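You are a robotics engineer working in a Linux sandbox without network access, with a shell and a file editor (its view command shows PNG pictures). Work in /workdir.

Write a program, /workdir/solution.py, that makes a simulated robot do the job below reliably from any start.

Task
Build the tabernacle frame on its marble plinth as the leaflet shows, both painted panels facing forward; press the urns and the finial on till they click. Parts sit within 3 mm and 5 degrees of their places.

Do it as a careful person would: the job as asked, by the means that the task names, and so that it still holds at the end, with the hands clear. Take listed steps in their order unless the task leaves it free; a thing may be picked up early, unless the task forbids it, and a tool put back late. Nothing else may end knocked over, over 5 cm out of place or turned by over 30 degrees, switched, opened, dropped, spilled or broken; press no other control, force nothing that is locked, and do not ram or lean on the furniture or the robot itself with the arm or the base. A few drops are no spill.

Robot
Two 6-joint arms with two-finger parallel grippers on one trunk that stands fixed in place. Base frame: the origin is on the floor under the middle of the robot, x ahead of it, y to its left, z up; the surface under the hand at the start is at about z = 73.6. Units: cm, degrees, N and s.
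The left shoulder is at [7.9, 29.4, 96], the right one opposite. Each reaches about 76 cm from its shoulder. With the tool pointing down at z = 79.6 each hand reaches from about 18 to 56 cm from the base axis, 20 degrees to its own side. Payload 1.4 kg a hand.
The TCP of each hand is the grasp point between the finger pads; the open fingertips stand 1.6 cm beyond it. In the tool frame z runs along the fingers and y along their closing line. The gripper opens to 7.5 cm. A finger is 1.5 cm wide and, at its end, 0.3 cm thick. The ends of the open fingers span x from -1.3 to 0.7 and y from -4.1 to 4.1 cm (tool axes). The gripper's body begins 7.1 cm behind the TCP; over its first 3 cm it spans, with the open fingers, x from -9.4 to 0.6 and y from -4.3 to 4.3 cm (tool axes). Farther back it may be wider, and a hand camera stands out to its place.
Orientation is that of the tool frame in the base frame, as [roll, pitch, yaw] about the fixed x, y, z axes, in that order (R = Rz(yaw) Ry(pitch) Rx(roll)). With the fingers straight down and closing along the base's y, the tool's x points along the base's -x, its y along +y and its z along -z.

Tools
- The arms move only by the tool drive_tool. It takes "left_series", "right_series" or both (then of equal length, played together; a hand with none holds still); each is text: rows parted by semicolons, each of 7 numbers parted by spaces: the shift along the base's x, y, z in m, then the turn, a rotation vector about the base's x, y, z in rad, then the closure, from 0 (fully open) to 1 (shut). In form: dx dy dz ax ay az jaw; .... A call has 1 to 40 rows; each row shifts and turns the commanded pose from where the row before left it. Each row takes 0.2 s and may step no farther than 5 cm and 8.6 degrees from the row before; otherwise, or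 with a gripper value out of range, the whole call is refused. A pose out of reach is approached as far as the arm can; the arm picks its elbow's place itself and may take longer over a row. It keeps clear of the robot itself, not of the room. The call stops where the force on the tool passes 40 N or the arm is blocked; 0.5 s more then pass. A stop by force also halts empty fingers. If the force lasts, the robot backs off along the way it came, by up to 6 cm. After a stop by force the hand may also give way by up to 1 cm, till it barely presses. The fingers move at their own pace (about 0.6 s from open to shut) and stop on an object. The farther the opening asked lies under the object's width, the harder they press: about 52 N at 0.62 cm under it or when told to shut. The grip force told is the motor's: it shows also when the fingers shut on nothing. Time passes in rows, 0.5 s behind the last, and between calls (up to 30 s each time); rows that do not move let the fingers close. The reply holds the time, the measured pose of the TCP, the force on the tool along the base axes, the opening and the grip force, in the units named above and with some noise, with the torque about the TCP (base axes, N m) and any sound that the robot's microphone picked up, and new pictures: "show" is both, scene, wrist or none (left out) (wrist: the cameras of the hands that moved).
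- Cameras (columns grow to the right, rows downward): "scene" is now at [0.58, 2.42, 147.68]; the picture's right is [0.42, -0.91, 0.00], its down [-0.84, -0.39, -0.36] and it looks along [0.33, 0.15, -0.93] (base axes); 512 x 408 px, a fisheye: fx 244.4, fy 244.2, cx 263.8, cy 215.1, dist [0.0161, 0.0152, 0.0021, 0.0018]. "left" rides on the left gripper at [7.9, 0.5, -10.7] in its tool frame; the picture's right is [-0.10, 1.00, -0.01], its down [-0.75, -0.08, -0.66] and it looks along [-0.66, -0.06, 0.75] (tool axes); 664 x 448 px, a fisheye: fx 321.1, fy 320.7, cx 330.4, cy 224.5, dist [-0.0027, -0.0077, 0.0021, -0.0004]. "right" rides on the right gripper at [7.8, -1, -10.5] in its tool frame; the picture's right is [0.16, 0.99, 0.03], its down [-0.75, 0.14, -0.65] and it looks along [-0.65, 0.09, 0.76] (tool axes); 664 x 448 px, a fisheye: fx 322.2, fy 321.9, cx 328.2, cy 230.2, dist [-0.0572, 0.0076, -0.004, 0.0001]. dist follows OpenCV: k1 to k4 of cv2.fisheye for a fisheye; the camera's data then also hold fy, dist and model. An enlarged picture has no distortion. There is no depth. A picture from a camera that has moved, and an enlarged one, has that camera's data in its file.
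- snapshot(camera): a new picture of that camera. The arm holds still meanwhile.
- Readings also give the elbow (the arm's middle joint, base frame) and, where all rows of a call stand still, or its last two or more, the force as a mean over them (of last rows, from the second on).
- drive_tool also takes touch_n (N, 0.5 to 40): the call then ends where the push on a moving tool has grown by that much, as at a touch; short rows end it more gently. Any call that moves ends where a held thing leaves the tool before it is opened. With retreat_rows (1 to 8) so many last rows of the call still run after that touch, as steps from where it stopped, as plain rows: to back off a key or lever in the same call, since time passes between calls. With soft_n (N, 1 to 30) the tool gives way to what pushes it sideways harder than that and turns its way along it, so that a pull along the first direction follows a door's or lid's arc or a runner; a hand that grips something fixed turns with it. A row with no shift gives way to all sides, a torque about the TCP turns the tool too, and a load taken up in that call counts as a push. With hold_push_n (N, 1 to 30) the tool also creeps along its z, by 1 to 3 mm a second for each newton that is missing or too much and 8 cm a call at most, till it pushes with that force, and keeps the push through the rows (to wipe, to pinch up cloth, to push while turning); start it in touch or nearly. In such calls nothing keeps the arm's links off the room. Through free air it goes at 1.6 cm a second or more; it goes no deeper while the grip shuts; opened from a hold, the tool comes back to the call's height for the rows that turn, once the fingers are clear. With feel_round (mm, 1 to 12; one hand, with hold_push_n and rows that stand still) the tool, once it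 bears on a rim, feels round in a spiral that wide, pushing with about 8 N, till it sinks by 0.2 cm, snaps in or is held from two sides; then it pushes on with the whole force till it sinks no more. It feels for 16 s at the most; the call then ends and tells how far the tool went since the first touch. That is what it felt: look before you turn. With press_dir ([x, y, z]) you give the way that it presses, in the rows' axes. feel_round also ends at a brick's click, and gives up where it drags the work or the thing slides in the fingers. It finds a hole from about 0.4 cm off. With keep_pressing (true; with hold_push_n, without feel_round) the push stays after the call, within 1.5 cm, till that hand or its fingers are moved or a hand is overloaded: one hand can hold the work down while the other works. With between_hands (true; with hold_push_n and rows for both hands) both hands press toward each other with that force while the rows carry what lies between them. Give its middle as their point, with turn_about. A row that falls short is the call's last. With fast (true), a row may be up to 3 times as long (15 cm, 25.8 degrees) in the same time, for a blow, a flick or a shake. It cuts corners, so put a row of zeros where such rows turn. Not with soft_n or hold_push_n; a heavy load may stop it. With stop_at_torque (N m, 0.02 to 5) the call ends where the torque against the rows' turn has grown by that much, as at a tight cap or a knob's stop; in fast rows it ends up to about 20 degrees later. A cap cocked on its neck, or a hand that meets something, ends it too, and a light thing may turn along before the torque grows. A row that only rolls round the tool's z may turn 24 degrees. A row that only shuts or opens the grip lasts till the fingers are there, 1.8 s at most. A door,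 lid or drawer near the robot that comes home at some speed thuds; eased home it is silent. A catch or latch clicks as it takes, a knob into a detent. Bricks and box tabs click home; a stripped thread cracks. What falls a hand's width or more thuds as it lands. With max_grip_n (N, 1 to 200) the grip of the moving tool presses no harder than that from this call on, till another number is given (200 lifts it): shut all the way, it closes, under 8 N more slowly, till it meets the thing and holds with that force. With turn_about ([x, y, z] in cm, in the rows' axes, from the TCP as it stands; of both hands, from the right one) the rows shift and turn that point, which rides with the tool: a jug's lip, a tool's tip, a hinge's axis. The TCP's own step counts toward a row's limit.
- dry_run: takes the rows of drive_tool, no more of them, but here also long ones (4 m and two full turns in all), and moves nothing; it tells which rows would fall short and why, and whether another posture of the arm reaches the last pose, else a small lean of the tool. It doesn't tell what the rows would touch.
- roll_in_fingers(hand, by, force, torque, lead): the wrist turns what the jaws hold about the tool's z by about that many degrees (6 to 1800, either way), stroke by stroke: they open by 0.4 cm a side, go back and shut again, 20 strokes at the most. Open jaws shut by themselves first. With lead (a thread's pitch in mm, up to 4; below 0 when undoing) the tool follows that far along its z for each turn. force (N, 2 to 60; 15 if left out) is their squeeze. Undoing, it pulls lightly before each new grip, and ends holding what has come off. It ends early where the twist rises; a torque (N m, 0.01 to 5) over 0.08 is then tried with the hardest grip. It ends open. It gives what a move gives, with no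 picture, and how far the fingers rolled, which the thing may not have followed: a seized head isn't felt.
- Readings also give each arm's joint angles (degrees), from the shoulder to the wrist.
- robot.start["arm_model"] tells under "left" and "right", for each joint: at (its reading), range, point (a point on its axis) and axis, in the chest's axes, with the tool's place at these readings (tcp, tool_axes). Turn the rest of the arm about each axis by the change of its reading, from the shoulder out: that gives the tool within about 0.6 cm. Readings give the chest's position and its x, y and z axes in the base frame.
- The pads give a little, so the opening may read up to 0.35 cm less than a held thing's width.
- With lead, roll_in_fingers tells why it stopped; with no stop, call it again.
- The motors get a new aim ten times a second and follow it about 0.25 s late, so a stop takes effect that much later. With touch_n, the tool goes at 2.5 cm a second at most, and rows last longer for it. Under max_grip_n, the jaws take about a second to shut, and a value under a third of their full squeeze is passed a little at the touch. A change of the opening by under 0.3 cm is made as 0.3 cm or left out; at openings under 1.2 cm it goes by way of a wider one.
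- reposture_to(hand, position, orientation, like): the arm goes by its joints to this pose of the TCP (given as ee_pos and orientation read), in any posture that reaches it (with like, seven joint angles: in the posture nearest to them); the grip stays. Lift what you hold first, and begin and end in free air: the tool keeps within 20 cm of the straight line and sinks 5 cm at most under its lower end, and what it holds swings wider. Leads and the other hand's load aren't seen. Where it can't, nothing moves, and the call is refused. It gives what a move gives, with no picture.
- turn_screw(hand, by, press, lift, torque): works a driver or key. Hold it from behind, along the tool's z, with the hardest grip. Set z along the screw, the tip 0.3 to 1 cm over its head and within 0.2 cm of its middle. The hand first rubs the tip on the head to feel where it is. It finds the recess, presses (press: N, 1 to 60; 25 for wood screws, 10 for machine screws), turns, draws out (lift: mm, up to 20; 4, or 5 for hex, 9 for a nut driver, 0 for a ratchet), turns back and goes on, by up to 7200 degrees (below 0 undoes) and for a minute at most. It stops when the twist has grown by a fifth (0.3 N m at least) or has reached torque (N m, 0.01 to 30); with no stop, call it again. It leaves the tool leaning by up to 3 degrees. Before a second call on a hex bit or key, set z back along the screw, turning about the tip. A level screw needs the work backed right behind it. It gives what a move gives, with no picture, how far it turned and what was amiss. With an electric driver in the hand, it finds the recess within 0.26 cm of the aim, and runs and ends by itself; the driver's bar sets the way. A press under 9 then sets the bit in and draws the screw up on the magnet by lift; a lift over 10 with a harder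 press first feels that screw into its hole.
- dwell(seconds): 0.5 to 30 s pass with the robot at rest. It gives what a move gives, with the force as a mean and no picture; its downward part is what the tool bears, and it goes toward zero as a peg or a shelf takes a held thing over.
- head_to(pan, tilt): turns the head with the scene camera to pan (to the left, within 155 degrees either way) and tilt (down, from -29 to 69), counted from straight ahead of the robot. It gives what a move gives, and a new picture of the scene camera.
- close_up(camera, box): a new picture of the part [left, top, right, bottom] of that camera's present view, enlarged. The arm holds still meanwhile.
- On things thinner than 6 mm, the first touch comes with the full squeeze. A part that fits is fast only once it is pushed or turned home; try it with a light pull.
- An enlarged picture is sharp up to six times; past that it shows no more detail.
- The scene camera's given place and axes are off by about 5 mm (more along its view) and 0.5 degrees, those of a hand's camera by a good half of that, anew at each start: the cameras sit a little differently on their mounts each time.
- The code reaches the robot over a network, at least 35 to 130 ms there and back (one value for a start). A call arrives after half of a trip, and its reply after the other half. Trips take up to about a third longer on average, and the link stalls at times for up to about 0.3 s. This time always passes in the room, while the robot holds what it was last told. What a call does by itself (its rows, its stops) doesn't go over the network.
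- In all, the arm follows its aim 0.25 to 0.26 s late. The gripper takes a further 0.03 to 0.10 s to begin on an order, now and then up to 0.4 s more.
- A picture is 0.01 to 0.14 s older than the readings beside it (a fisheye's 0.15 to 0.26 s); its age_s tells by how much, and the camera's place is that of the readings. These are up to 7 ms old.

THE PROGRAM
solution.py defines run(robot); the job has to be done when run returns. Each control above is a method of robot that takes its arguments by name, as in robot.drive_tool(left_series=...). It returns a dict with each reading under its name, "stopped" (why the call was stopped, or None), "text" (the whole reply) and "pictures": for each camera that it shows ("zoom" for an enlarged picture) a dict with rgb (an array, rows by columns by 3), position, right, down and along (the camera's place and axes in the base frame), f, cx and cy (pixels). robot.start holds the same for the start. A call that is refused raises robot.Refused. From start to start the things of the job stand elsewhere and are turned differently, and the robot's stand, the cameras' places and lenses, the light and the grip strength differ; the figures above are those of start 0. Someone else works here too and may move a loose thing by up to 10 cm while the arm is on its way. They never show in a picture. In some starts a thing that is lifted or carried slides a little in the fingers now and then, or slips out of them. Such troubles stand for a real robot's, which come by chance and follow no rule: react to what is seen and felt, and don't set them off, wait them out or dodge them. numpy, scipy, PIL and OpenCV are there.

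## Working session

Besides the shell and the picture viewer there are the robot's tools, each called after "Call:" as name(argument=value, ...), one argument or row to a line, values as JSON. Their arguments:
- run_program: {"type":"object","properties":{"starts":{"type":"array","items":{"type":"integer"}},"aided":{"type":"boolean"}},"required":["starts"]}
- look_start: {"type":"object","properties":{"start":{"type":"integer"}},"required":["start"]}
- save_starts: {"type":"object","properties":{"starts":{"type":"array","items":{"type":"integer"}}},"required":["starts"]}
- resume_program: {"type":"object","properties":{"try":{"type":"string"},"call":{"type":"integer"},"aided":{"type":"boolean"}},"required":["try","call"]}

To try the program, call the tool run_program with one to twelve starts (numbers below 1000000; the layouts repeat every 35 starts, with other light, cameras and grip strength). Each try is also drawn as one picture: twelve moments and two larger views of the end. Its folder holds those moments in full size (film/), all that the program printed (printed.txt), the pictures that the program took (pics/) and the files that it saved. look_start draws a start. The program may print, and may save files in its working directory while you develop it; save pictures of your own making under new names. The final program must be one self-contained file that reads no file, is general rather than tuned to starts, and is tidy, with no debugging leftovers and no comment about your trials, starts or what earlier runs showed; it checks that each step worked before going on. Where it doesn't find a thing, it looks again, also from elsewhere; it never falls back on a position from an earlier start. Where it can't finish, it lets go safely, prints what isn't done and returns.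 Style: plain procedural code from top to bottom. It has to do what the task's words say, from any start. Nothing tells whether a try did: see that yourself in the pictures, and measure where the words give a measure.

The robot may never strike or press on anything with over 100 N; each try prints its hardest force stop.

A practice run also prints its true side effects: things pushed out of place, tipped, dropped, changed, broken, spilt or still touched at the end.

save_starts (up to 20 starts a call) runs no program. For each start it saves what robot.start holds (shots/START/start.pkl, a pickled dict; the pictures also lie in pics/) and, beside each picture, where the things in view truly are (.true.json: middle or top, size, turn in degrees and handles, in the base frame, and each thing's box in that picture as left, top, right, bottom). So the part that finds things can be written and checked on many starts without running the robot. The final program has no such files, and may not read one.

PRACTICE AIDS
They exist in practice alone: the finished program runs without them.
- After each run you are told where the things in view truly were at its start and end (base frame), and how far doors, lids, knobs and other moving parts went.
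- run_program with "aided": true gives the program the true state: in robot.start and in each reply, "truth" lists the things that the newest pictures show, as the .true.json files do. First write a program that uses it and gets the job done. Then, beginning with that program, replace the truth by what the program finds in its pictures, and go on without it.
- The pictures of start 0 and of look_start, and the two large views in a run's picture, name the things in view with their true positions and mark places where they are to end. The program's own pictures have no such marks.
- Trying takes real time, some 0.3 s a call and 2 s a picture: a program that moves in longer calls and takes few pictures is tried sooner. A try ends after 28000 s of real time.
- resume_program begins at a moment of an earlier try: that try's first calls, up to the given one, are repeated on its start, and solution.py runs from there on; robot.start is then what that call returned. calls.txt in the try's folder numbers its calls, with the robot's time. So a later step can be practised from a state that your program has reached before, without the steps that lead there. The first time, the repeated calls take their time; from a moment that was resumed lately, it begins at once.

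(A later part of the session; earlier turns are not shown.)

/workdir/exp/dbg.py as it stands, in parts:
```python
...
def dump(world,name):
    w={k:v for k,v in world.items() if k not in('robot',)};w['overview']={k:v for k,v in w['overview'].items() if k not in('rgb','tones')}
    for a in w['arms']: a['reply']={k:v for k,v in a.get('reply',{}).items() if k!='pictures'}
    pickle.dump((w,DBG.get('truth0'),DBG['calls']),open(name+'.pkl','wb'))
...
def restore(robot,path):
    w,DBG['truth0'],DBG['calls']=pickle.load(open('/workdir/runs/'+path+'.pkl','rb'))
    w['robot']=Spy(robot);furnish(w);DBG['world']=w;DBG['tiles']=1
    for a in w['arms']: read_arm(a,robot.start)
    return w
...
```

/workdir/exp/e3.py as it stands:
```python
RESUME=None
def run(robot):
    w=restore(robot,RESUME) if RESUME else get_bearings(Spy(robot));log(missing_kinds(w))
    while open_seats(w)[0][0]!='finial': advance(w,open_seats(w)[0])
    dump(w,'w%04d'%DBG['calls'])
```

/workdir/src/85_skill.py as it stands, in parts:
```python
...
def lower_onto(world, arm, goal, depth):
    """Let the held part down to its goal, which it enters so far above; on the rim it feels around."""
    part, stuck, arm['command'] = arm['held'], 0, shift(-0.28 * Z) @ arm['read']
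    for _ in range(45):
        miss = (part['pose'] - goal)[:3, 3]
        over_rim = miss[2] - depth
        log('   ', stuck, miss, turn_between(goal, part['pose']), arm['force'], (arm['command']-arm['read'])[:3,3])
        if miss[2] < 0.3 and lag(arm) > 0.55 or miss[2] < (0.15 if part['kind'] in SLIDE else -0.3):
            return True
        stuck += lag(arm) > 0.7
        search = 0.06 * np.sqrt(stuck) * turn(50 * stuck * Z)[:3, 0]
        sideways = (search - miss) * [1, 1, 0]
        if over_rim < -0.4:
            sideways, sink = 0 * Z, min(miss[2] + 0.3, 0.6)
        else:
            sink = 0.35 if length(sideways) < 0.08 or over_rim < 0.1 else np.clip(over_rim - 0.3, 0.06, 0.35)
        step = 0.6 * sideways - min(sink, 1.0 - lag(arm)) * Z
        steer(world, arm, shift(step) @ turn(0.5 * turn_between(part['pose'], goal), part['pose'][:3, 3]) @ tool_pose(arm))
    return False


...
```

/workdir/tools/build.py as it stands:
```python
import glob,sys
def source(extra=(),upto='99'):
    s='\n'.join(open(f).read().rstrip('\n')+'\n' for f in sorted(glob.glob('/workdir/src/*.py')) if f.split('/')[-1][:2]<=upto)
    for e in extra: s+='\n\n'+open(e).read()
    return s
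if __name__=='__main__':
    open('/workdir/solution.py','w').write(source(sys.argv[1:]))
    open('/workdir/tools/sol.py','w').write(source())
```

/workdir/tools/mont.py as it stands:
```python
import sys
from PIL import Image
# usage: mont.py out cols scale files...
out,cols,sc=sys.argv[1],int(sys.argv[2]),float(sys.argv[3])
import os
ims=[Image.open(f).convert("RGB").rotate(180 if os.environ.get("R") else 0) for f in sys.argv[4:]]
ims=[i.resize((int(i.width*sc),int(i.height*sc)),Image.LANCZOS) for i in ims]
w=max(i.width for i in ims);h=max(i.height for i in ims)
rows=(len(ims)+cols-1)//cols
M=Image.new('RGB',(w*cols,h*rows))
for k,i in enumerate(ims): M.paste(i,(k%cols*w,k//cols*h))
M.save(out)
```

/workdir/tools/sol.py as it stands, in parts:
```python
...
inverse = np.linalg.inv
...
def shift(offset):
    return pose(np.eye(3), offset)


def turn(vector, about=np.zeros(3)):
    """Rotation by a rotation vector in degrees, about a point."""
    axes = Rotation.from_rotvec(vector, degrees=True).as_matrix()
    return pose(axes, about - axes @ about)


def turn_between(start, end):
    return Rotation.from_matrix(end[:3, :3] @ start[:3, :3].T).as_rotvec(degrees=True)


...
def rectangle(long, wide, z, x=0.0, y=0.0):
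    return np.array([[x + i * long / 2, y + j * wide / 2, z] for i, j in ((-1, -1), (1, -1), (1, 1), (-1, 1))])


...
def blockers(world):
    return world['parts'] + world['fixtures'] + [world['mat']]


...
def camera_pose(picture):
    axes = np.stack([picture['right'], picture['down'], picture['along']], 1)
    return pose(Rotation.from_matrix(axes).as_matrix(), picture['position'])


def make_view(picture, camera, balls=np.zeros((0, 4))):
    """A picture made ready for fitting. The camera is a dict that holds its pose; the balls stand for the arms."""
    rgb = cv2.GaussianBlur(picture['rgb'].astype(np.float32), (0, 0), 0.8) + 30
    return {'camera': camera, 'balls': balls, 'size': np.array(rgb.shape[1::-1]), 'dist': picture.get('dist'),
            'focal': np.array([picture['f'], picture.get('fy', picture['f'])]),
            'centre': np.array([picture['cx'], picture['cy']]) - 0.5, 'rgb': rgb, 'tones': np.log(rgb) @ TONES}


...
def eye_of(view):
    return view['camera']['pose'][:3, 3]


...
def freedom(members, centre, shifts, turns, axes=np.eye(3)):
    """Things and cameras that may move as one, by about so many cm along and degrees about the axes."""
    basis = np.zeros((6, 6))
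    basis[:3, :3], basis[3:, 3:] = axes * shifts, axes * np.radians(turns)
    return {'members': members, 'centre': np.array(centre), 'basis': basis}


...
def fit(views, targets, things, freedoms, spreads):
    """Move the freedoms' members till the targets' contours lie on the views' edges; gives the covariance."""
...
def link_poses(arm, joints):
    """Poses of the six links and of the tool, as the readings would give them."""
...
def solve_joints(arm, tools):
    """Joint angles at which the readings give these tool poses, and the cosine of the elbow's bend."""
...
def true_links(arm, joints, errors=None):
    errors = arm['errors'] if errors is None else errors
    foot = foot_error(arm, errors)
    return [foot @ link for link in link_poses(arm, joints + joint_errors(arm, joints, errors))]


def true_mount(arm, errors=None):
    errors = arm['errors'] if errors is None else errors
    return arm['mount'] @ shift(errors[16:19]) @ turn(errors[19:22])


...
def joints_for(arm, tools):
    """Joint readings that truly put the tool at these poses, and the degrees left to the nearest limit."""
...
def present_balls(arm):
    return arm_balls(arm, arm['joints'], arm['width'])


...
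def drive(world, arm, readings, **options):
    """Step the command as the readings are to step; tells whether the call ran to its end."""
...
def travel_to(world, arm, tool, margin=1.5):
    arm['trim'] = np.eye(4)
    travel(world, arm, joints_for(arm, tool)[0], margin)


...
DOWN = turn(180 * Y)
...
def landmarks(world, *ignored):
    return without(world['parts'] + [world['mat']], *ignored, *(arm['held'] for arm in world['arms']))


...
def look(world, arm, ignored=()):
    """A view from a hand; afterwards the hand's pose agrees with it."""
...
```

```bash
cd /workdir && cut -c11-170 runs/016_start29/log.txt; cat > /tmp/t.py <<'E'
import sys;sys.path.insert(0,'/workdir/tools')
from dev import *
R,a=pickle.load(open('/workdir/runs/016_start29/rec.pkl','rb'));R=R[:-2]
T=[];D=[]
for qc,q,f,t,_ in R:
    L=link_poses(a,q);p=L[-1][:3,3]
    ax=[L[k][:3,i]*s for k,(i,s) in enumerate(zip((2,1,1,1,0,2),(a['side'],1,1,1,a['side'],a['side'])))]
    T.append([-(x@(np.cross((p-L[k][:3,3])/100,f)+t)) for k,x in enumerate(ax)]);D.append(np.radians(qc-q))
T=np.array(T);D=np.array(D)
for j in range(6): c=np.polyfit(D[:,j],T[:,j],1);print(j,c,(np.polyval(c,D[:,j])-T[:,j]).std(),T[:,j].std())
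print(a['links'],a['tip'],a['limits'])
E
python /tmp/t.py
```

```text
 [-0.28  0.02 -0.34] [35.56 30.12 77.3 ] [ 0.08  0.63  0.19 -0.17  0.04  0.08] [-0.6  -0.32  2.15] [-0.04  0.04  0.02]
 [-0.23 -0.01 -0.34] [35.51 30.15 76.6 ] [ 0.1   0.66  0.26 -0.48  0.    0.06] [-0.04 -0.66  1.75] [0.01 0.02 0.  ]
 [-0.21  0.01 -0.31] [35.49 30.13 75.87] [ 0.04  0.65  0.06 -0.16 -0.    0.12] [ 0.17 -0.54  2.14] [-0.04  0.01  0.01]
 [-0.34 -0.03 -0.74] [35.62 30.17 75.6 ] [ 0.08  1.66  0.17 -0.98 -0.15  0.18] [-2.37 -0.8   7.9 ] [-0.03  0.08 -0.04]
 [-0.66 -0.06 -1.38] [35.94 30.2  75.54] [-0.37  2.86  0.21 -1.41 -1.29  0.35] [-5.67 -2.15 15.01] [-0.03  0.1   0.  ]
 [-1.24 -0.19 -1.97] [36.52 30.33 75.43] [-0.54  3.67  0.24 -0.8  -2.4   0.85] [-8.17 -3.44 20.89] [-0.04  0.12 -0.01]
 [-1.93 -0.3  -2.62] [37.21 30.44 75.38] [-0.78  4.45  0.29  0.11 -3.68  1.32] [-9.53 -4.19 24.45] [0.01 0.11 0.01]
 [-1.77 -0.37 -2.61] [37.65 30.51 75.37] [-1.06  4.26  0.15  0.16 -4.41  1.23] [-9.8  -3.45 22.44] [0.03 0.12 0.01]
 [-2.91 -0.37 -2.61] [37.59 30.51 75.37] [-0.56  3.32  1.06  2.26 -4.22  1.5 ] [-4.38 -3.07 18.16] [ 0.    0.   -0.01]
 [-2.33 -0.37 -2.61] [37.61 30.51 75.37] [-0.83  3.83  0.2   1.98 -4.37  1.22] [-7.86 -2.5  18.39] [ 0.04  0.08 -0.01]
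 [-2.5   0.09 -2.63] [37.78 30.65 75.39] [-1.39  3.86  0.6   1.53 -3.87  0.73] [-7.24 -5.8  18.95] [0.14 0.09 0.05]
 [-2.52 -0.88 -2.61] [37.8  30.42 75.37] [-0.1   3.4   0.58  2.11 -5.04  1.51] [-5.6   0.96 16.3 ] [-0.01  0.   -0.01]
 [-2.53 -0.43 -2.61] [37.81 30.57 75.37] [-1.11  3.31  0.79  1.79 -5.38  0.97] [-5.65 -4.71 18.09] [0.13 0.01 0.1 ]
 [-2.49 -0.37 -2.58] [37.77 30.51 75.34] [-0.36  3.64  0.32  2.4  -3.84  1.3 ] [-5.6  -1.21 16.85] [ 0.03  0.09 -0.01]
 [-2.53 -0.5  -2.61] [37.81 30.64 75.37] [-1.18  3.43  0.61  2.   -5.46  0.94] [-6.56 -4.88 19.04] [0.16 0.03 0.07]
 [-2.53 -0.43 -2.62] [37.81 30.57 75.38] [-0.6   3.66  0.4   2.28 -4.28  1.23] [-6.86 -1.63 19.33] [ 0.02  0.12 -0.02]
 [-2.6  -0.42 -2.63] [37.88 30.56 75.39] [-0.92  3.54  0.61  2.04 -4.96  0.97] [-6.63 -1.87 17.77] [0.1  0.14 0.01]
 [-2.49 -0.42 -2.58] [37.77 30.56 75.34] [-0.72  3.41  0.75  1.78 -4.56  1.11] [-5.12 -2.75 17.77] [ 0.03  0.06 -0.02]
 [-2.54 -0.43 -2.59] [37.82 30.57 75.35] [-1.03  3.31  0.41  2.61 -5.24  0.95] [-7.21 -3.23 17.3 ] [0.13 0.07 0.04]
 [-2.6  -0.45 -2.62] [37.88 30.59 75.38] [-0.66  3.53  0.33  2.75 -4.49  1.57] [-7.03 -1.99 17.24] [ 0.11 -0.02 -0.04]
 [-2.6  -0.47 -2.61] [37.88 30.61 75.37] [-0.97  3.28  0.7   2.22 -5.3   0.71] [-4.58 -4.4  17.07] [0.09 0.02 0.08]
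 [-2.62 -0.46 -2.61] [37.9  30.6  75.37] [-0.73  3.41  0.31  2.96 -4.72  1.3 ] [-7.07 -0.76 17.73] [ 0.01 -0.03 -0.02]
 [-2.62 -0.46 -1.97] [37.9  30.6  75.43] [-0.7   1.64  0.34  4.69 -4.65  1.25] [-2.5  -1.42  7.69] [ 0.16 -0.01  0.02]
 [-2.44 -0.36 -1.35] [37.72 30.5  75.51] [-0.25  0.5   0.82  4.29 -3.4   0.62] [ 1.5  -0.12  0.63] [ 0.09 -0.1   0.01]
 [-1.66 -0.1  -0.73] [36.94 30.24 75.59] [-0.16  0.02  0.66  2.97 -1.74  0.44] [ 2.75 -0.88 -1.41] [ 0.06 -0.11  0.04]
 [-0.34 -0.18 -0.06] [35.62 30.32 75.62] [-0.29 -0.41 -0.13  1.48 -1.4   0.13] [ 1.99 -0.63 -2.39] [ 0.07 -0.01  0.01]
 [ 0.03 -0.2   0.02] [35.25 30.34 76.24] [-0.17 -0.17 -0.36  0.76 -0.96  0.17] [ 0.3  -0.14 -2.25] [ 0.04 -0.02  0.02]
 [36.57 30.43 75.45] [-6.44 -2.5  16.75] [ 0.64  3.85  0.15 -7.27  2.37 -0.6 ]
 [-1.29 -0.29  0.81] [36.57 30.43 75.45] [-0.81 -4.02 -0.51  8.03 -3.34  0.77] [-7.15 -2.57 18.21] [-0.01  0.08 -0.04]
 [-0.42 -0.19  2.64] [35.7  30.33 75.62] [-0.38 -7.38 -1.    9.29 -1.58  0.47] [ 1.88 -1.07 -2.74] [ 0.11 -0.07  0.01]
0 [58.88 -0.05] 0.27316452513402467 0.5105298115207879
1 [65.06 -0.05] 0.32182315836285535 1.7245181552105573
2 [68.18  0.06] 0.2698964739650994 0.45097326601469573
3 [ 5.16 -0.  ] 0.25344623230246344 0.28804516338360897
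4 [8.87 0.02] 0.24852556084916344 0.38059347472345056
5 [12.4  -0.03] 0.0768570390756662 0.13042416534665793
[np.float64(2.0019240744843443), np.float64(26.400308710316246), np.float64(25.225425665387693), np.float64(7.392269937334556)] [ 4.4   0.   16.64] [[-148.  173.]
 [ -88.  118.]
 [   2.  175.]
 [ -88.   88.]
 [   2.  178.]
 [-118.  118.]]
```

```bash
cd /workdir
sed -i "s#^RESUME=.*#RESUME='015_start29/w0063'#" exp/e3.py && sed -i "s/    for _ in range(45):/    for _ in range(25):/; s/, arm\['force'\], (arm\['command'\]-arm\['read'\])\[:3,3\])/.round(1), arm['force'].round(), '%.2f'%lag(arm))/" src/85_skill.py && python tools/build.py exp/dbg.py exp/e3.py
```

```text
(no output)
```

Call:
resume_program(
  try="015_start29",
  call=63,
)

```text
start 29: the program crashed; ended at 306 s after 95 calls; force stops 0; side effects: tb sill is still touched; picture: runs/017_start29/film.png
truly, at the start (base frame, cm): marble plinth middle [37.8, 16.1, 75.7], turned -162.0 degrees; blue pedestal middle [25.6, -29.0, 76.6], turned -89.0 degrees; column base middle [33.0, -16.6, 75.4], turned 32.0 degrees; red column middle [47.5, -11.6, 79.7], turned 105.0 degrees; column capital middle [45.5, -30.0, 75.0], turned 133.0 degrees; blue pedestal middle [39.7, -19.5, 76.6], turned -45.0 degrees; column base middle [28.5, 1.6, 75.4], turned -39.0 degrees; red column middle [44.5, -18.3, 79.7], turned -5.0 degrees; column capital middle [47.8, -34.3, 75.0], turned 159.0 degrees; blue apron panel middle [54.2, 13.2, 75.9], turned 89.0 degrees; gilt sill middle [28.5, 43.7, 74.8], turned -103.0 degrees; landscape panel middle [53.5, -16.8, 80.4], turned -22.0 degrees; blue frieze middle [39.8, 41.5, 76.1], turned 102.0 degrees; gilt cornice middle [47.1, 38.2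, 75.1], turned 95.0 degrees; gilt pediment middle [53.6, 41.6, 76.3], turned 81.0 degrees; gilt urn middle [42.5, -9.2, 75.3], turned 17.0 degrees
truly, at the end (base frame, cm): marble plinth middle [37.8, 16.1, 75.7], turned -162.0 degrees; column base middle [33.0, -16.6, 75.4], turned 32.0 degrees; red column middle [47.5, -11.6, 79.7], turned 105.0 degrees; column capital middle [45.5, -30.0, 75.0], turned 133.0 degrees; blue pedestal middle [31.1, 13.9, 78.4], turned 18.0 degrees; column base middle [28.5, 1.6, 75.4], turned -39.0 degrees; red column middle [44.5, -18.3, 79.7], turned -5.0 degrees; column capital middle [47.8, -34.3, 75.0], turned 159.0 degrees; gilt sill middle [37.8, 16.1, 79.6], turned -162.0 degrees; landscape panel middle [53.5, -16.8, 80.4], turned -22.0 degrees; blue frieze middle [39.8, 41.5, 76.1], turned 102.0 degrees; gilt cornice middle [47.1, 38.2, 75.1], turned 95.0 degrees; gilt pediment middle [53.6, 41.6, 76.3], turned 81.0 degrees; gilt urn middle [42.5, -9.2, 75.3], turned 17.0 degrees; gilt urn middle [61.5, -26.3, 75.3], turned 159.0 degrees; red finial middle [49.7, -2.3, 75.2], turned 177.0 degrees
Traceback (most recent call last):
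  File "solution.py", line 1823, in run
    while open_seats(w)[0][0]!='finial': advance(w,open_seats(w)[0])
                                         ~~~~~~~^^^^^^^^^^^^^^^^^^^^
  File "solution.py", line 1817, in advance
    dump(w,'w%04d'%DBG['calls']);log('dump',seat[0]);return _advance(w,seat)
                                                            ~~~~~~~~^^^^^^^^
  File "solution.py", line 1757, in advance
    seat_part(world, move['arm'], move['place'], seat)
    ~~~~~~~~~^^^^^^^^^^^^^^^^^^^^^^^^^^^^^^^^^^^^^^^^^
  File "solution.py", line 1723, in seat_part
    raise Setback('the %s does not go onto its seat' % part['kind'])
<run_path>.Setback: the sill does not go onto its seat
```

```bash
cd /workdir && grep -v ' look ' runs/017_start29/log.txt | cut -c1-4,11-130 | tr -s ' ' | head -72
```

```text
 63 []
 63 dump pedestal
 63 == pedestal 10 left True w3.6 tilt 41 40
 70 held pedestal m0.98 [ 0.06 -0.02 0.02] [-0.03 0.36 -0.1 ] w 3.49
 72 held pedestal m0.96 [ 0. -0. -0.02] [0.01 0.09 0.07] w 3.49
 74 held pedestal m0.95 [-0.01 0. -0.02] [ 0.06 -0.06 -0. ] w 3.49
 74 0 [0.81 0.16 2.54] [ 0.1 -0.6 0.1] [-0. -1. 2.] 0.28
 75 0 [0.31 0.24 2.09] [ 0.1 -0.4 0.1] [ 1. -1. 1.] 0.18
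 76 0 [0.27 0.16 1.82] [-0.1 -0.5 0.3] [-1. 1. -0.] 0.26
 77 0 [0.08 0.05 1.5 ] [-0.1 -0.2 0.2] [-1. 2. 1.] 0.29
 78 0 [0.08 0.02 1.5 ] [-0.1 -0.2 0.2] [-1. 2. 1.] 0.36
 79 0 [ 0. -0.04 1.43] [-0.2 -0.2 0.2] [ 0. -0. 2.] 0.37
 80 0 [ 0.01 -0.04 1.16] [-0.1 -0.2 0.1] [0. 0. 2.] 0.45
 81 0 [ 0.15 -0.03 0.78] [-0.3 -0.5 0.2] [-2. 2. 1.] 0.41
 82 0 [ 0.09 -0.09 0.47] [-0.2 -0.2 -0. ] [-2. 0. 1.] 0.45
 83 0 [ 0.1 -0.07 -0. ] [-0.1 -0.1 -0.1] [-1. 0. 2.] 0.53
 84 0 [ 0.12 -0.12 -0.02] [-0. -0.2 -0.2] [-1. 1. 5.] 0.81
 87 seen True [ 0.11 0.04 -0.05] [ 0.01 -0.13 -0.24]
 87 dump pedestal
 88 == pedestal 14 right True w0.8 tilt 30 30
 96 held pedestal m0.94 [-0.05 -0.02 0. ] [-0.11 -0.82 -0. ] w 0.61
 98 held pedestal m0.93 [-0.01 -0. -0. ] [0.12 0.23 0.04] w 0.61
 100 held pedestal m0.94 [-0. -0. -0.01] [0.01 0.12 0.04] w 0.61
 100 0 [-0.55 0.05 2.31] [ 0.2 -0.1 -0. ] [2. 2. 1.] 0.28
 101 0 [-0.34 0.01 2.05] [ 0.2 -0.2 -0.1] [-0. -0. 1.] 0.36
 102 0 [-0.14 -0.05 1.48] [-0.1 -0.2 -0. ] [-3. -4. 0.] 0.15
 103 0 [-0.08 -0.03 1.45] [-0.1 -0.2 -0.1] [-2. -3. -0.] 0.18
 104 0 [-0.1 -0.05 1.42] [-0.2 -0.1 -0.1] [-3. -2. 0.] 0.21
 105 0 [-0. -0.02 1.31] [-0.2 -0.1 -0.1] [-2. -3. 0.] 0.16
 106 0 [0.08 0.13 1.23] [0.2 0.2 0.2] [1. 1. 0.] 0.43
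 107 0 [0.07 0.23 1.23] [0.3 0.2 0.3] [-0. -1. 1.] 0.48
 108 0 [0.11 0.25 1.2 ] [0.4 0.1 0.2] [-0. 1. 3.] 0.80
 109 1 [0.12 0.26 1.19] [ 0.7 -0.1 0.1] [-0. 2. 3.] 0.99
 110 2 [0.08 0.26 1.2 ] [ 0.6 -0.2 0.2] [-3. -4. 2.] 1.00
 111 3 [0.07 0.26 1.22] [ 0.6 -0.2 0.1] [-0. -0. 2.] 1.01
 112 4 [0.04 0.28 1.23] [ 0.8 -0.2 0.1] [1. 1. 2.] 1.00
 113 5 [0.03 0.23 1.21] [ 0.6 -0.2 0. ] [-0. -3. 0.] 0.98
 114 6 [0.15 0.16 1.23] [ 0.7 -0.2 -0. ] [-0. 0. 1.] 1.01
 115 7 [ 0.09 -0.13 1.14] [-0.2 -0.2 0.1] [-1. -1. 1.] 0.92
 116 8 [ 0.17 -0.11 1. ] [-0.4 -0.4 -0.1] [-1. -2. -0.] 0.86
 117 9 [ 0.2 -0.13 0.76] [-0.6 -0.1 -0.1] [ 2. 3. -0.] 0.77
 118 10 [ 0.05 -0.03 0.51] [-0.5 -0.1 -0.3] [1. 2. 0.] 0.75
 119 11 [ 0.05 -0.05 0.3 ] [-0.3 -0.2 -0.2] [1. 1. 1.] 0.79
 122 seen True [-0.01 -0.02 0.02] [ 0.32 0.16 -0.38]
 122 dump sill
 123 == sill 7 left True w4.9 tilt 10 10
 129 held sill m0.94 [ 0.03 -0.01 0.01] [-0.05 -0.45 0.33] w 4.77
 131 held sill m0.96 [-0.02 -0. 0. ] [-0.07 0.39 -0.01] w 4.77
 133 held sill m0.95 [-0.01 -0. 0. ] [0.01 0.05 0.03] w 4.77
 133 0 [ 0.1 -0.24 2.75] [ 0.3 -0.1 0.4] [-2. 1. 0.] 0.28
 134 0 [ 0.16 -0.23 2.4 ] [ 0.2 -0.1 0. ] [ 5. -2. -2.] 0.28
 135 0 [ 0.11 -0.08 2.11] [ 0.1 -0.1 0.1] [ 0. -0. 1.] 0.21
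 136 0 [-0.03 -0.06 1.94] [0.2 0. 0.1] [1. 0. 1.] 0.10
 137 0 [ 0.1 -0.06 1.81] [ 0.2 -0.2 0.1] [-1. 1. 1.] 0.32
 138 0 [0. 0.01 1.68] [ 0.1 -0.1 0. ] [-4. 0. 1.] 0.55
 139 0 [0.05 0.01 1.66] [ 0. -0.1 -0. ] [-0. 0. 3.] 0.88
 140 1 [ 0.06 -0.02 1.64] [ 0.1 -0.2 -0. ] [-1. -1. 4.] 0.98
 141 2 [0.06 0.01 1.65] [ 0.1 -0.2 -0.1] [-0. -1. 3.] 1.01
 142 3 [ 0.04 -0. 1.66] [-0.3 -0.1 -0.3] [ 3. -0. 3.] 1.01
 143 4 [0.04 0.01 1.65] [-0.3 -0.1 -0.3] [ 1. -1. 4.] 0.99
 144 5 [ 0.01 -0.06 1.65] [-0.2 -0.1 -0. ] [0. 0. 4.] 1.00
 145 6 [ 0.01 -0.06 1.65] [-0.2 -0.1 -0. ] [ 2. -1. 3.] 1.00
 146 7 [ 0.03 -0.06 1.67] [-0.2 -0. -0. ] [ 2. -1. 3.] 1.02
 147 8 [0.07 0. 1.67] [-0.1 0.1 0.1] [-2. -0. 3.] 1.00
 148 9 [0.08 0.02 1.66] [-0.2 0.1 0.1] [-0. -1. 3.] 0.99
 149 10 [0.06 0.05 1.62] [-0.2 -0.2 0. ] [ 2. -1. 3.] 0.96
 150 11 [0.01 0. 1.59] [-0.2 -0.2 -0.1] [2. 0. 3.] 0.97
 151 12 [-0. -0.03 1.58] [-0.2 -0.2 -0.1] [ 2. -0. 3.] 0.99
 152 13 [-0.05 -0.09 1.58] [-0.1 -0.1 -0.1] [-2. 1. 3.] 1.00
 153 14 [-0.02 -0.07 1.61] [ 0. 0.2 -0.1] [-3. 1. 3.] 1.03
 154 15 [0.02 0.02 1.64] [0. 0.4 0. ] [-3. 0. 3.] 1.03
 155 16 [0.05 0.18 1.26] [0.5 0. 0.3] [-2. 0. 1.] 0.61
```

```bash
cd /workdir && tail -3 runs/017_start29/log.txt | cut -c1-4,11-130 | tr -s ' '; cd runs/017_start29; python ../../tools/mont.py ../../v/a.png 2 1 o0100* o0122* o0131* o0133*
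```

```text
 155 16 [0.05 0.18 1.26] [0.5 0. 0.3] [-2. 0. 1.] 0.61
 156 16 [-0. 0.26 0.48] [0.4 0.3 0.4] [ 1. -1. -1.] 0.22
 157 16 [-0.03 0.22 0.05] [0.4 0.2 0.3] [ 0. -0. 1.] 0.39
```

View /workdir/v/a.png

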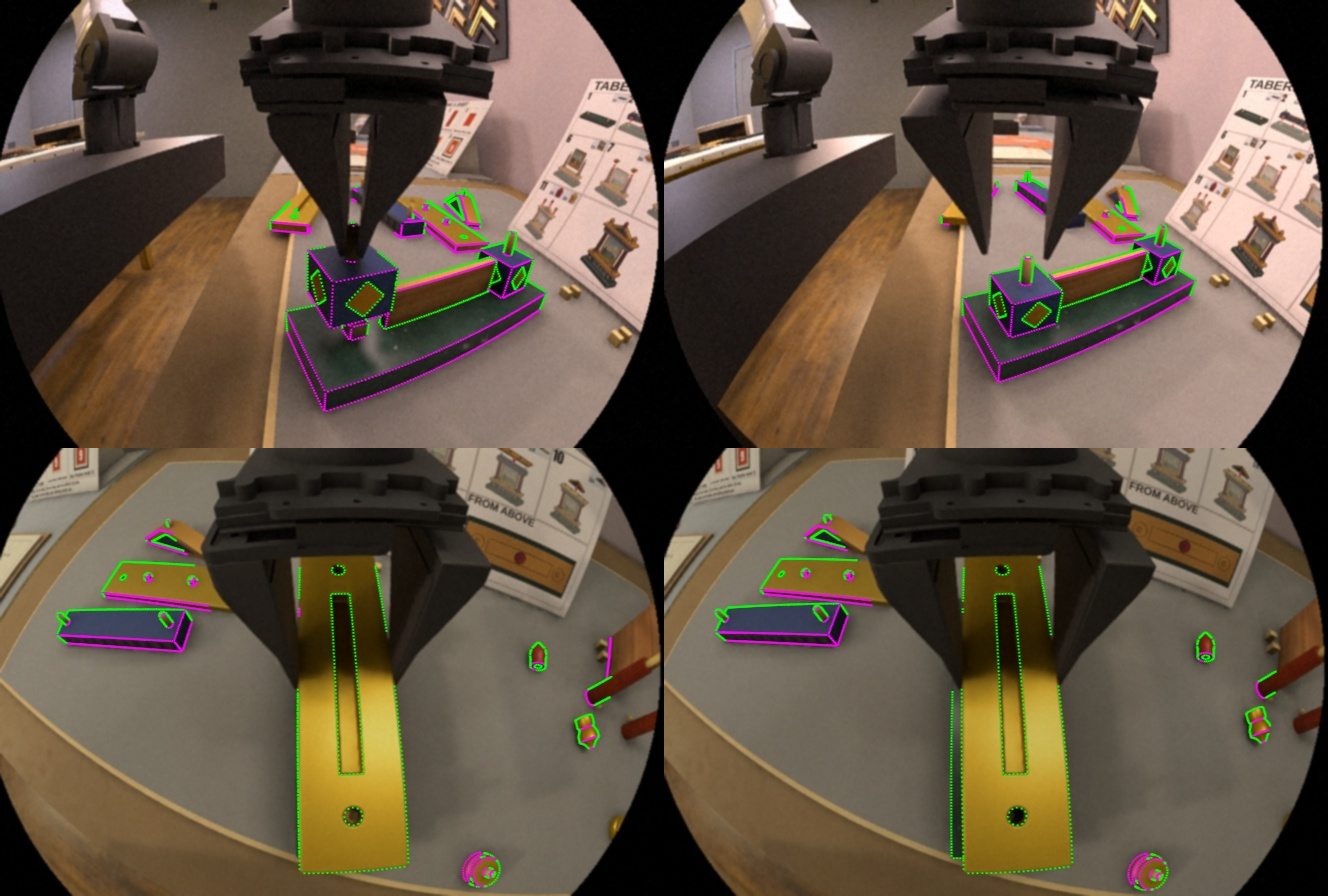

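```bash
cd /workdir && cat > exp/e4.py <<'E'
def run(robot):
    w=restore(robot,'015_start29/w0063');rec=[];a=w['arms'][0]
    for tilt in(0,35):
        tool=shift([40,24,w['mat']['pose'][2,3]+14+tilt/5])@turn(-10*Z)@turn(-tilt*Y)@DOWN
        travel_to(w,a,tool);v=look(w,a);a['command']=a['read']
        def step(dq):
            qc=solve_joints(a,a['command'])[0];c=link_poses(a,qc+dq)[-1]
            r=shift(c[:3,3]-a['command'][:3,3])@turn(turn_between(a['command'],c),a['read'][:3,3])@a['read']
            drive(w,a,[r]*3)
            pic=w['robot'].snapshot(camera='left')['pictures']['left'];q=solve_joints(a,camera_pose(pic)@inverse(a['mount']))[0]
            cam={'pose':true_links(a,q)[-1]@true_mount(a)};u=make_view(pic,cam,present_balls(a))
            fit([u],landmarks(w),blockers(w),[freedom([cam],eye_of(u),1,2)],(.3,.2,.1,.1,.05,.05,.04))
            qt=joints_for(a,cam['pose']@inverse(true_mount(a)))[0]
            rec.append((tilt,q,qt,true_links(a,q)[-1],cam['pose']@inverse(true_mount(a))))
        for d,n in((1,5),(-1,9),(1,9)):
            for k in range(n): step(d*np.array([.2,.2,-.2,.3,.3,.3]))
    pickle.dump(rec,open('rec.pkl','wb'))
E
python tools/build.py exp/dbg.py exp/e4.py
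```

```text
(no output)
```

Call:
resume_program(
  try="015_start29",
  call=63,
)

```text
start 29: the program ran to its end; ended at 240 s after 96 calls; force stops 0; side effects: none; picture: runs/018_start29/film.png
truly, at the start (base frame, cm): marble plinth middle [37.8, 16.1, 75.7], turned -162.0 degrees; blue pedestal middle [25.6, -29.0, 76.6], turned -89.0 degrees; column base middle [33.0, -16.6, 75.4], turned 32.0 degrees; red column middle [47.5, -11.6, 79.7], turned 105.0 degrees; column capital middle [45.5, -30.0, 75.0], turned 133.0 degrees; blue pedestal middle [39.7, -19.5, 76.6], turned -45.0 degrees; column base middle [28.5, 1.6, 75.4], turned -39.0 degrees; red column middle [44.5, -18.3, 79.7], turned -5.0 degrees; column capital middle [47.8, -34.3, 75.0], turned 159.0 degrees; blue apron panel middle [54.2, 13.2, 75.9], turned 89.0 degrees; gilt sill middle [28.5, 43.7, 74.8], turned -103.0 degrees; landscape panel middle [53.5, -16.8, 80.4], turned -22.0 degrees; blue frieze middle [39.8, 41.5, 76.1], turned 102.0 degrees; gilt cornice middle [47.1, 38.2, 75.1], turned 95.0 degrees; gilt pediment middle [53.6, 41.6, 76.3], turned 81.0 degrees; gilt urn middle [42.5, -9.2, 75.3], turned 17.0 degrees
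truly, at the end (base frame, cm): marble plinth middle [37.8, 16.1, 75.7], turned -162.0 degrees; blue pedestal middle [25.6, -29.0, 76.6], turned -89.0 degrees; column base middle [33.0, -16.6, 75.4], turned 32.0 degrees; red column middle [47.5, -11.6, 79.7], turned 105.0 degrees; column capital middle [45.5, -30.0, 75.0], turned 133.0 degrees; blue pedestal middle [39.7, -19.5, 76.6], turned -45.0 degrees; column base middle [28.5, 1.6, 75.4], turned -39.0 degrees; red column middle [44.5, -18.3, 79.7], turned -5.0 degrees; column capital middle [47.8, -34.3, 75.0], turned 159.0 degrees; blue apron panel middle [37.8, 16.0, 77.2], turned -162.0 degrees; gilt sill middle [28.5, 43.7, 74.8], turned -103.0 degrees; landscape panel middle [53.5, -16.8, 80.4], turned -22.0 degrees; blue frieze middle [39.8, 41.5, 76.1], turned 102.0 degrees; gilt cornice middle [47.1, 38.2, 75.1], turned 95.0 degrees; gilt pediment middle [53.6, 41.6, 76.3], turned 81.0 degrees; gilt urn middle [42.5, -9.2, 75.3], turned 17.0 degrees
```

```bash
cd /workdir && python - <<'E'
import pickle,numpy as np,cv2
R=pickle.load(open('runs/018_start29/rec.pkl','rb'))
rows=[]
for t in(0,35):
    Q=[r for r in R if r[0]==t];ims=[]
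    for j in range(6):
        q=np.array([r[1][j] for r in Q]);e=np.array([r[2][j] for r in Q])-q;q-=q.mean();e-=e.mean()
        im=np.full((220,220,3),255,np.uint8);P=np.c_[110+q*70,110-e*200].astype(np.int32)
        for g in(-.4,-.2,0,.2,.4): cv2.line(im,(0,int(110-g*200)),(219,int(110-g*200)),(220,220,220))
        for k in range(len(P)-1): cv2.line(im,tuple(P[k]),tuple(P[k+1]),(255,0,0) if 4<=k<13 else (0,0,255),1,cv2.LINE_AA)
        cv2.putText(im,'tilt %d J%d'%(t,j+1),(3,12),0,.4,(0,0,0));cv2.rectangle(im,(0,0),(219,219),0);ims.append(im)
    rows.append(np.hstack(ims))
cv2.imwrite('v/a.png',np.vstack(rows))
np.set_printoptions(precision=2,suppress=True,linewidth=200)
for t in(0,35): print(np.array([(r[4]-r[3])[:3,3] for r in R if r[0]==t]).T)
E
```

```text
[[-0.    0.02  0.02  0.02  0.05 -0.    0.02 -0.02 -0.03 -0.03 -0.03 -0.03 -0.05 -0.06  0.   -0.    0.01  0.02  0.03  0.01  0.03  0.01  0.01]
 [ 0.02  0.06  0.07  0.07  0.14  0.09  0.13 -0.    0.01  0.01 -0.    0.    0.    0.    0.04  0.04  0.16  0.14  0.14  0.14  0.14  0.13  0.14]
 [-0.   -0.    0.01  0.01 -0.01 -0.03 -0.02  0.   -0.02 -0.   -0.01 -0.01 -0.01  0.01 -0.01 -0.01 -0.01 -0.02  0.02  0.01 -0.01  0.    0.02]]
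[[-0.04  0.01  0.01  0.01  0.02  0.02 -0.   -0.02 -0.01 -0.03 -0.05 -0.05 -0.03 -0.03 -0.02 -0.01 -0.01 -0.   -0.02 -0.02  0.01  0.01  0.  ]
 [ 0.01  0.12  0.16  0.18  0.19  0.17  0.16  0.05  0.04  0.04  0.04  0.04  0.05  0.04  0.14  0.21  0.21  0.18  0.17  0.17  0.17  0.19  0.17]
 [-0.04 -0.01 -0.01 -0.01 -0.01 -0.01 -0.02 -0.04 -0.02 -0.02 -0.02 -0.03 -0.03 -0.02 -0.02  0.01  0.01 -0.02 -0.   -0.   -0.01  0.   -0.  ]]
```

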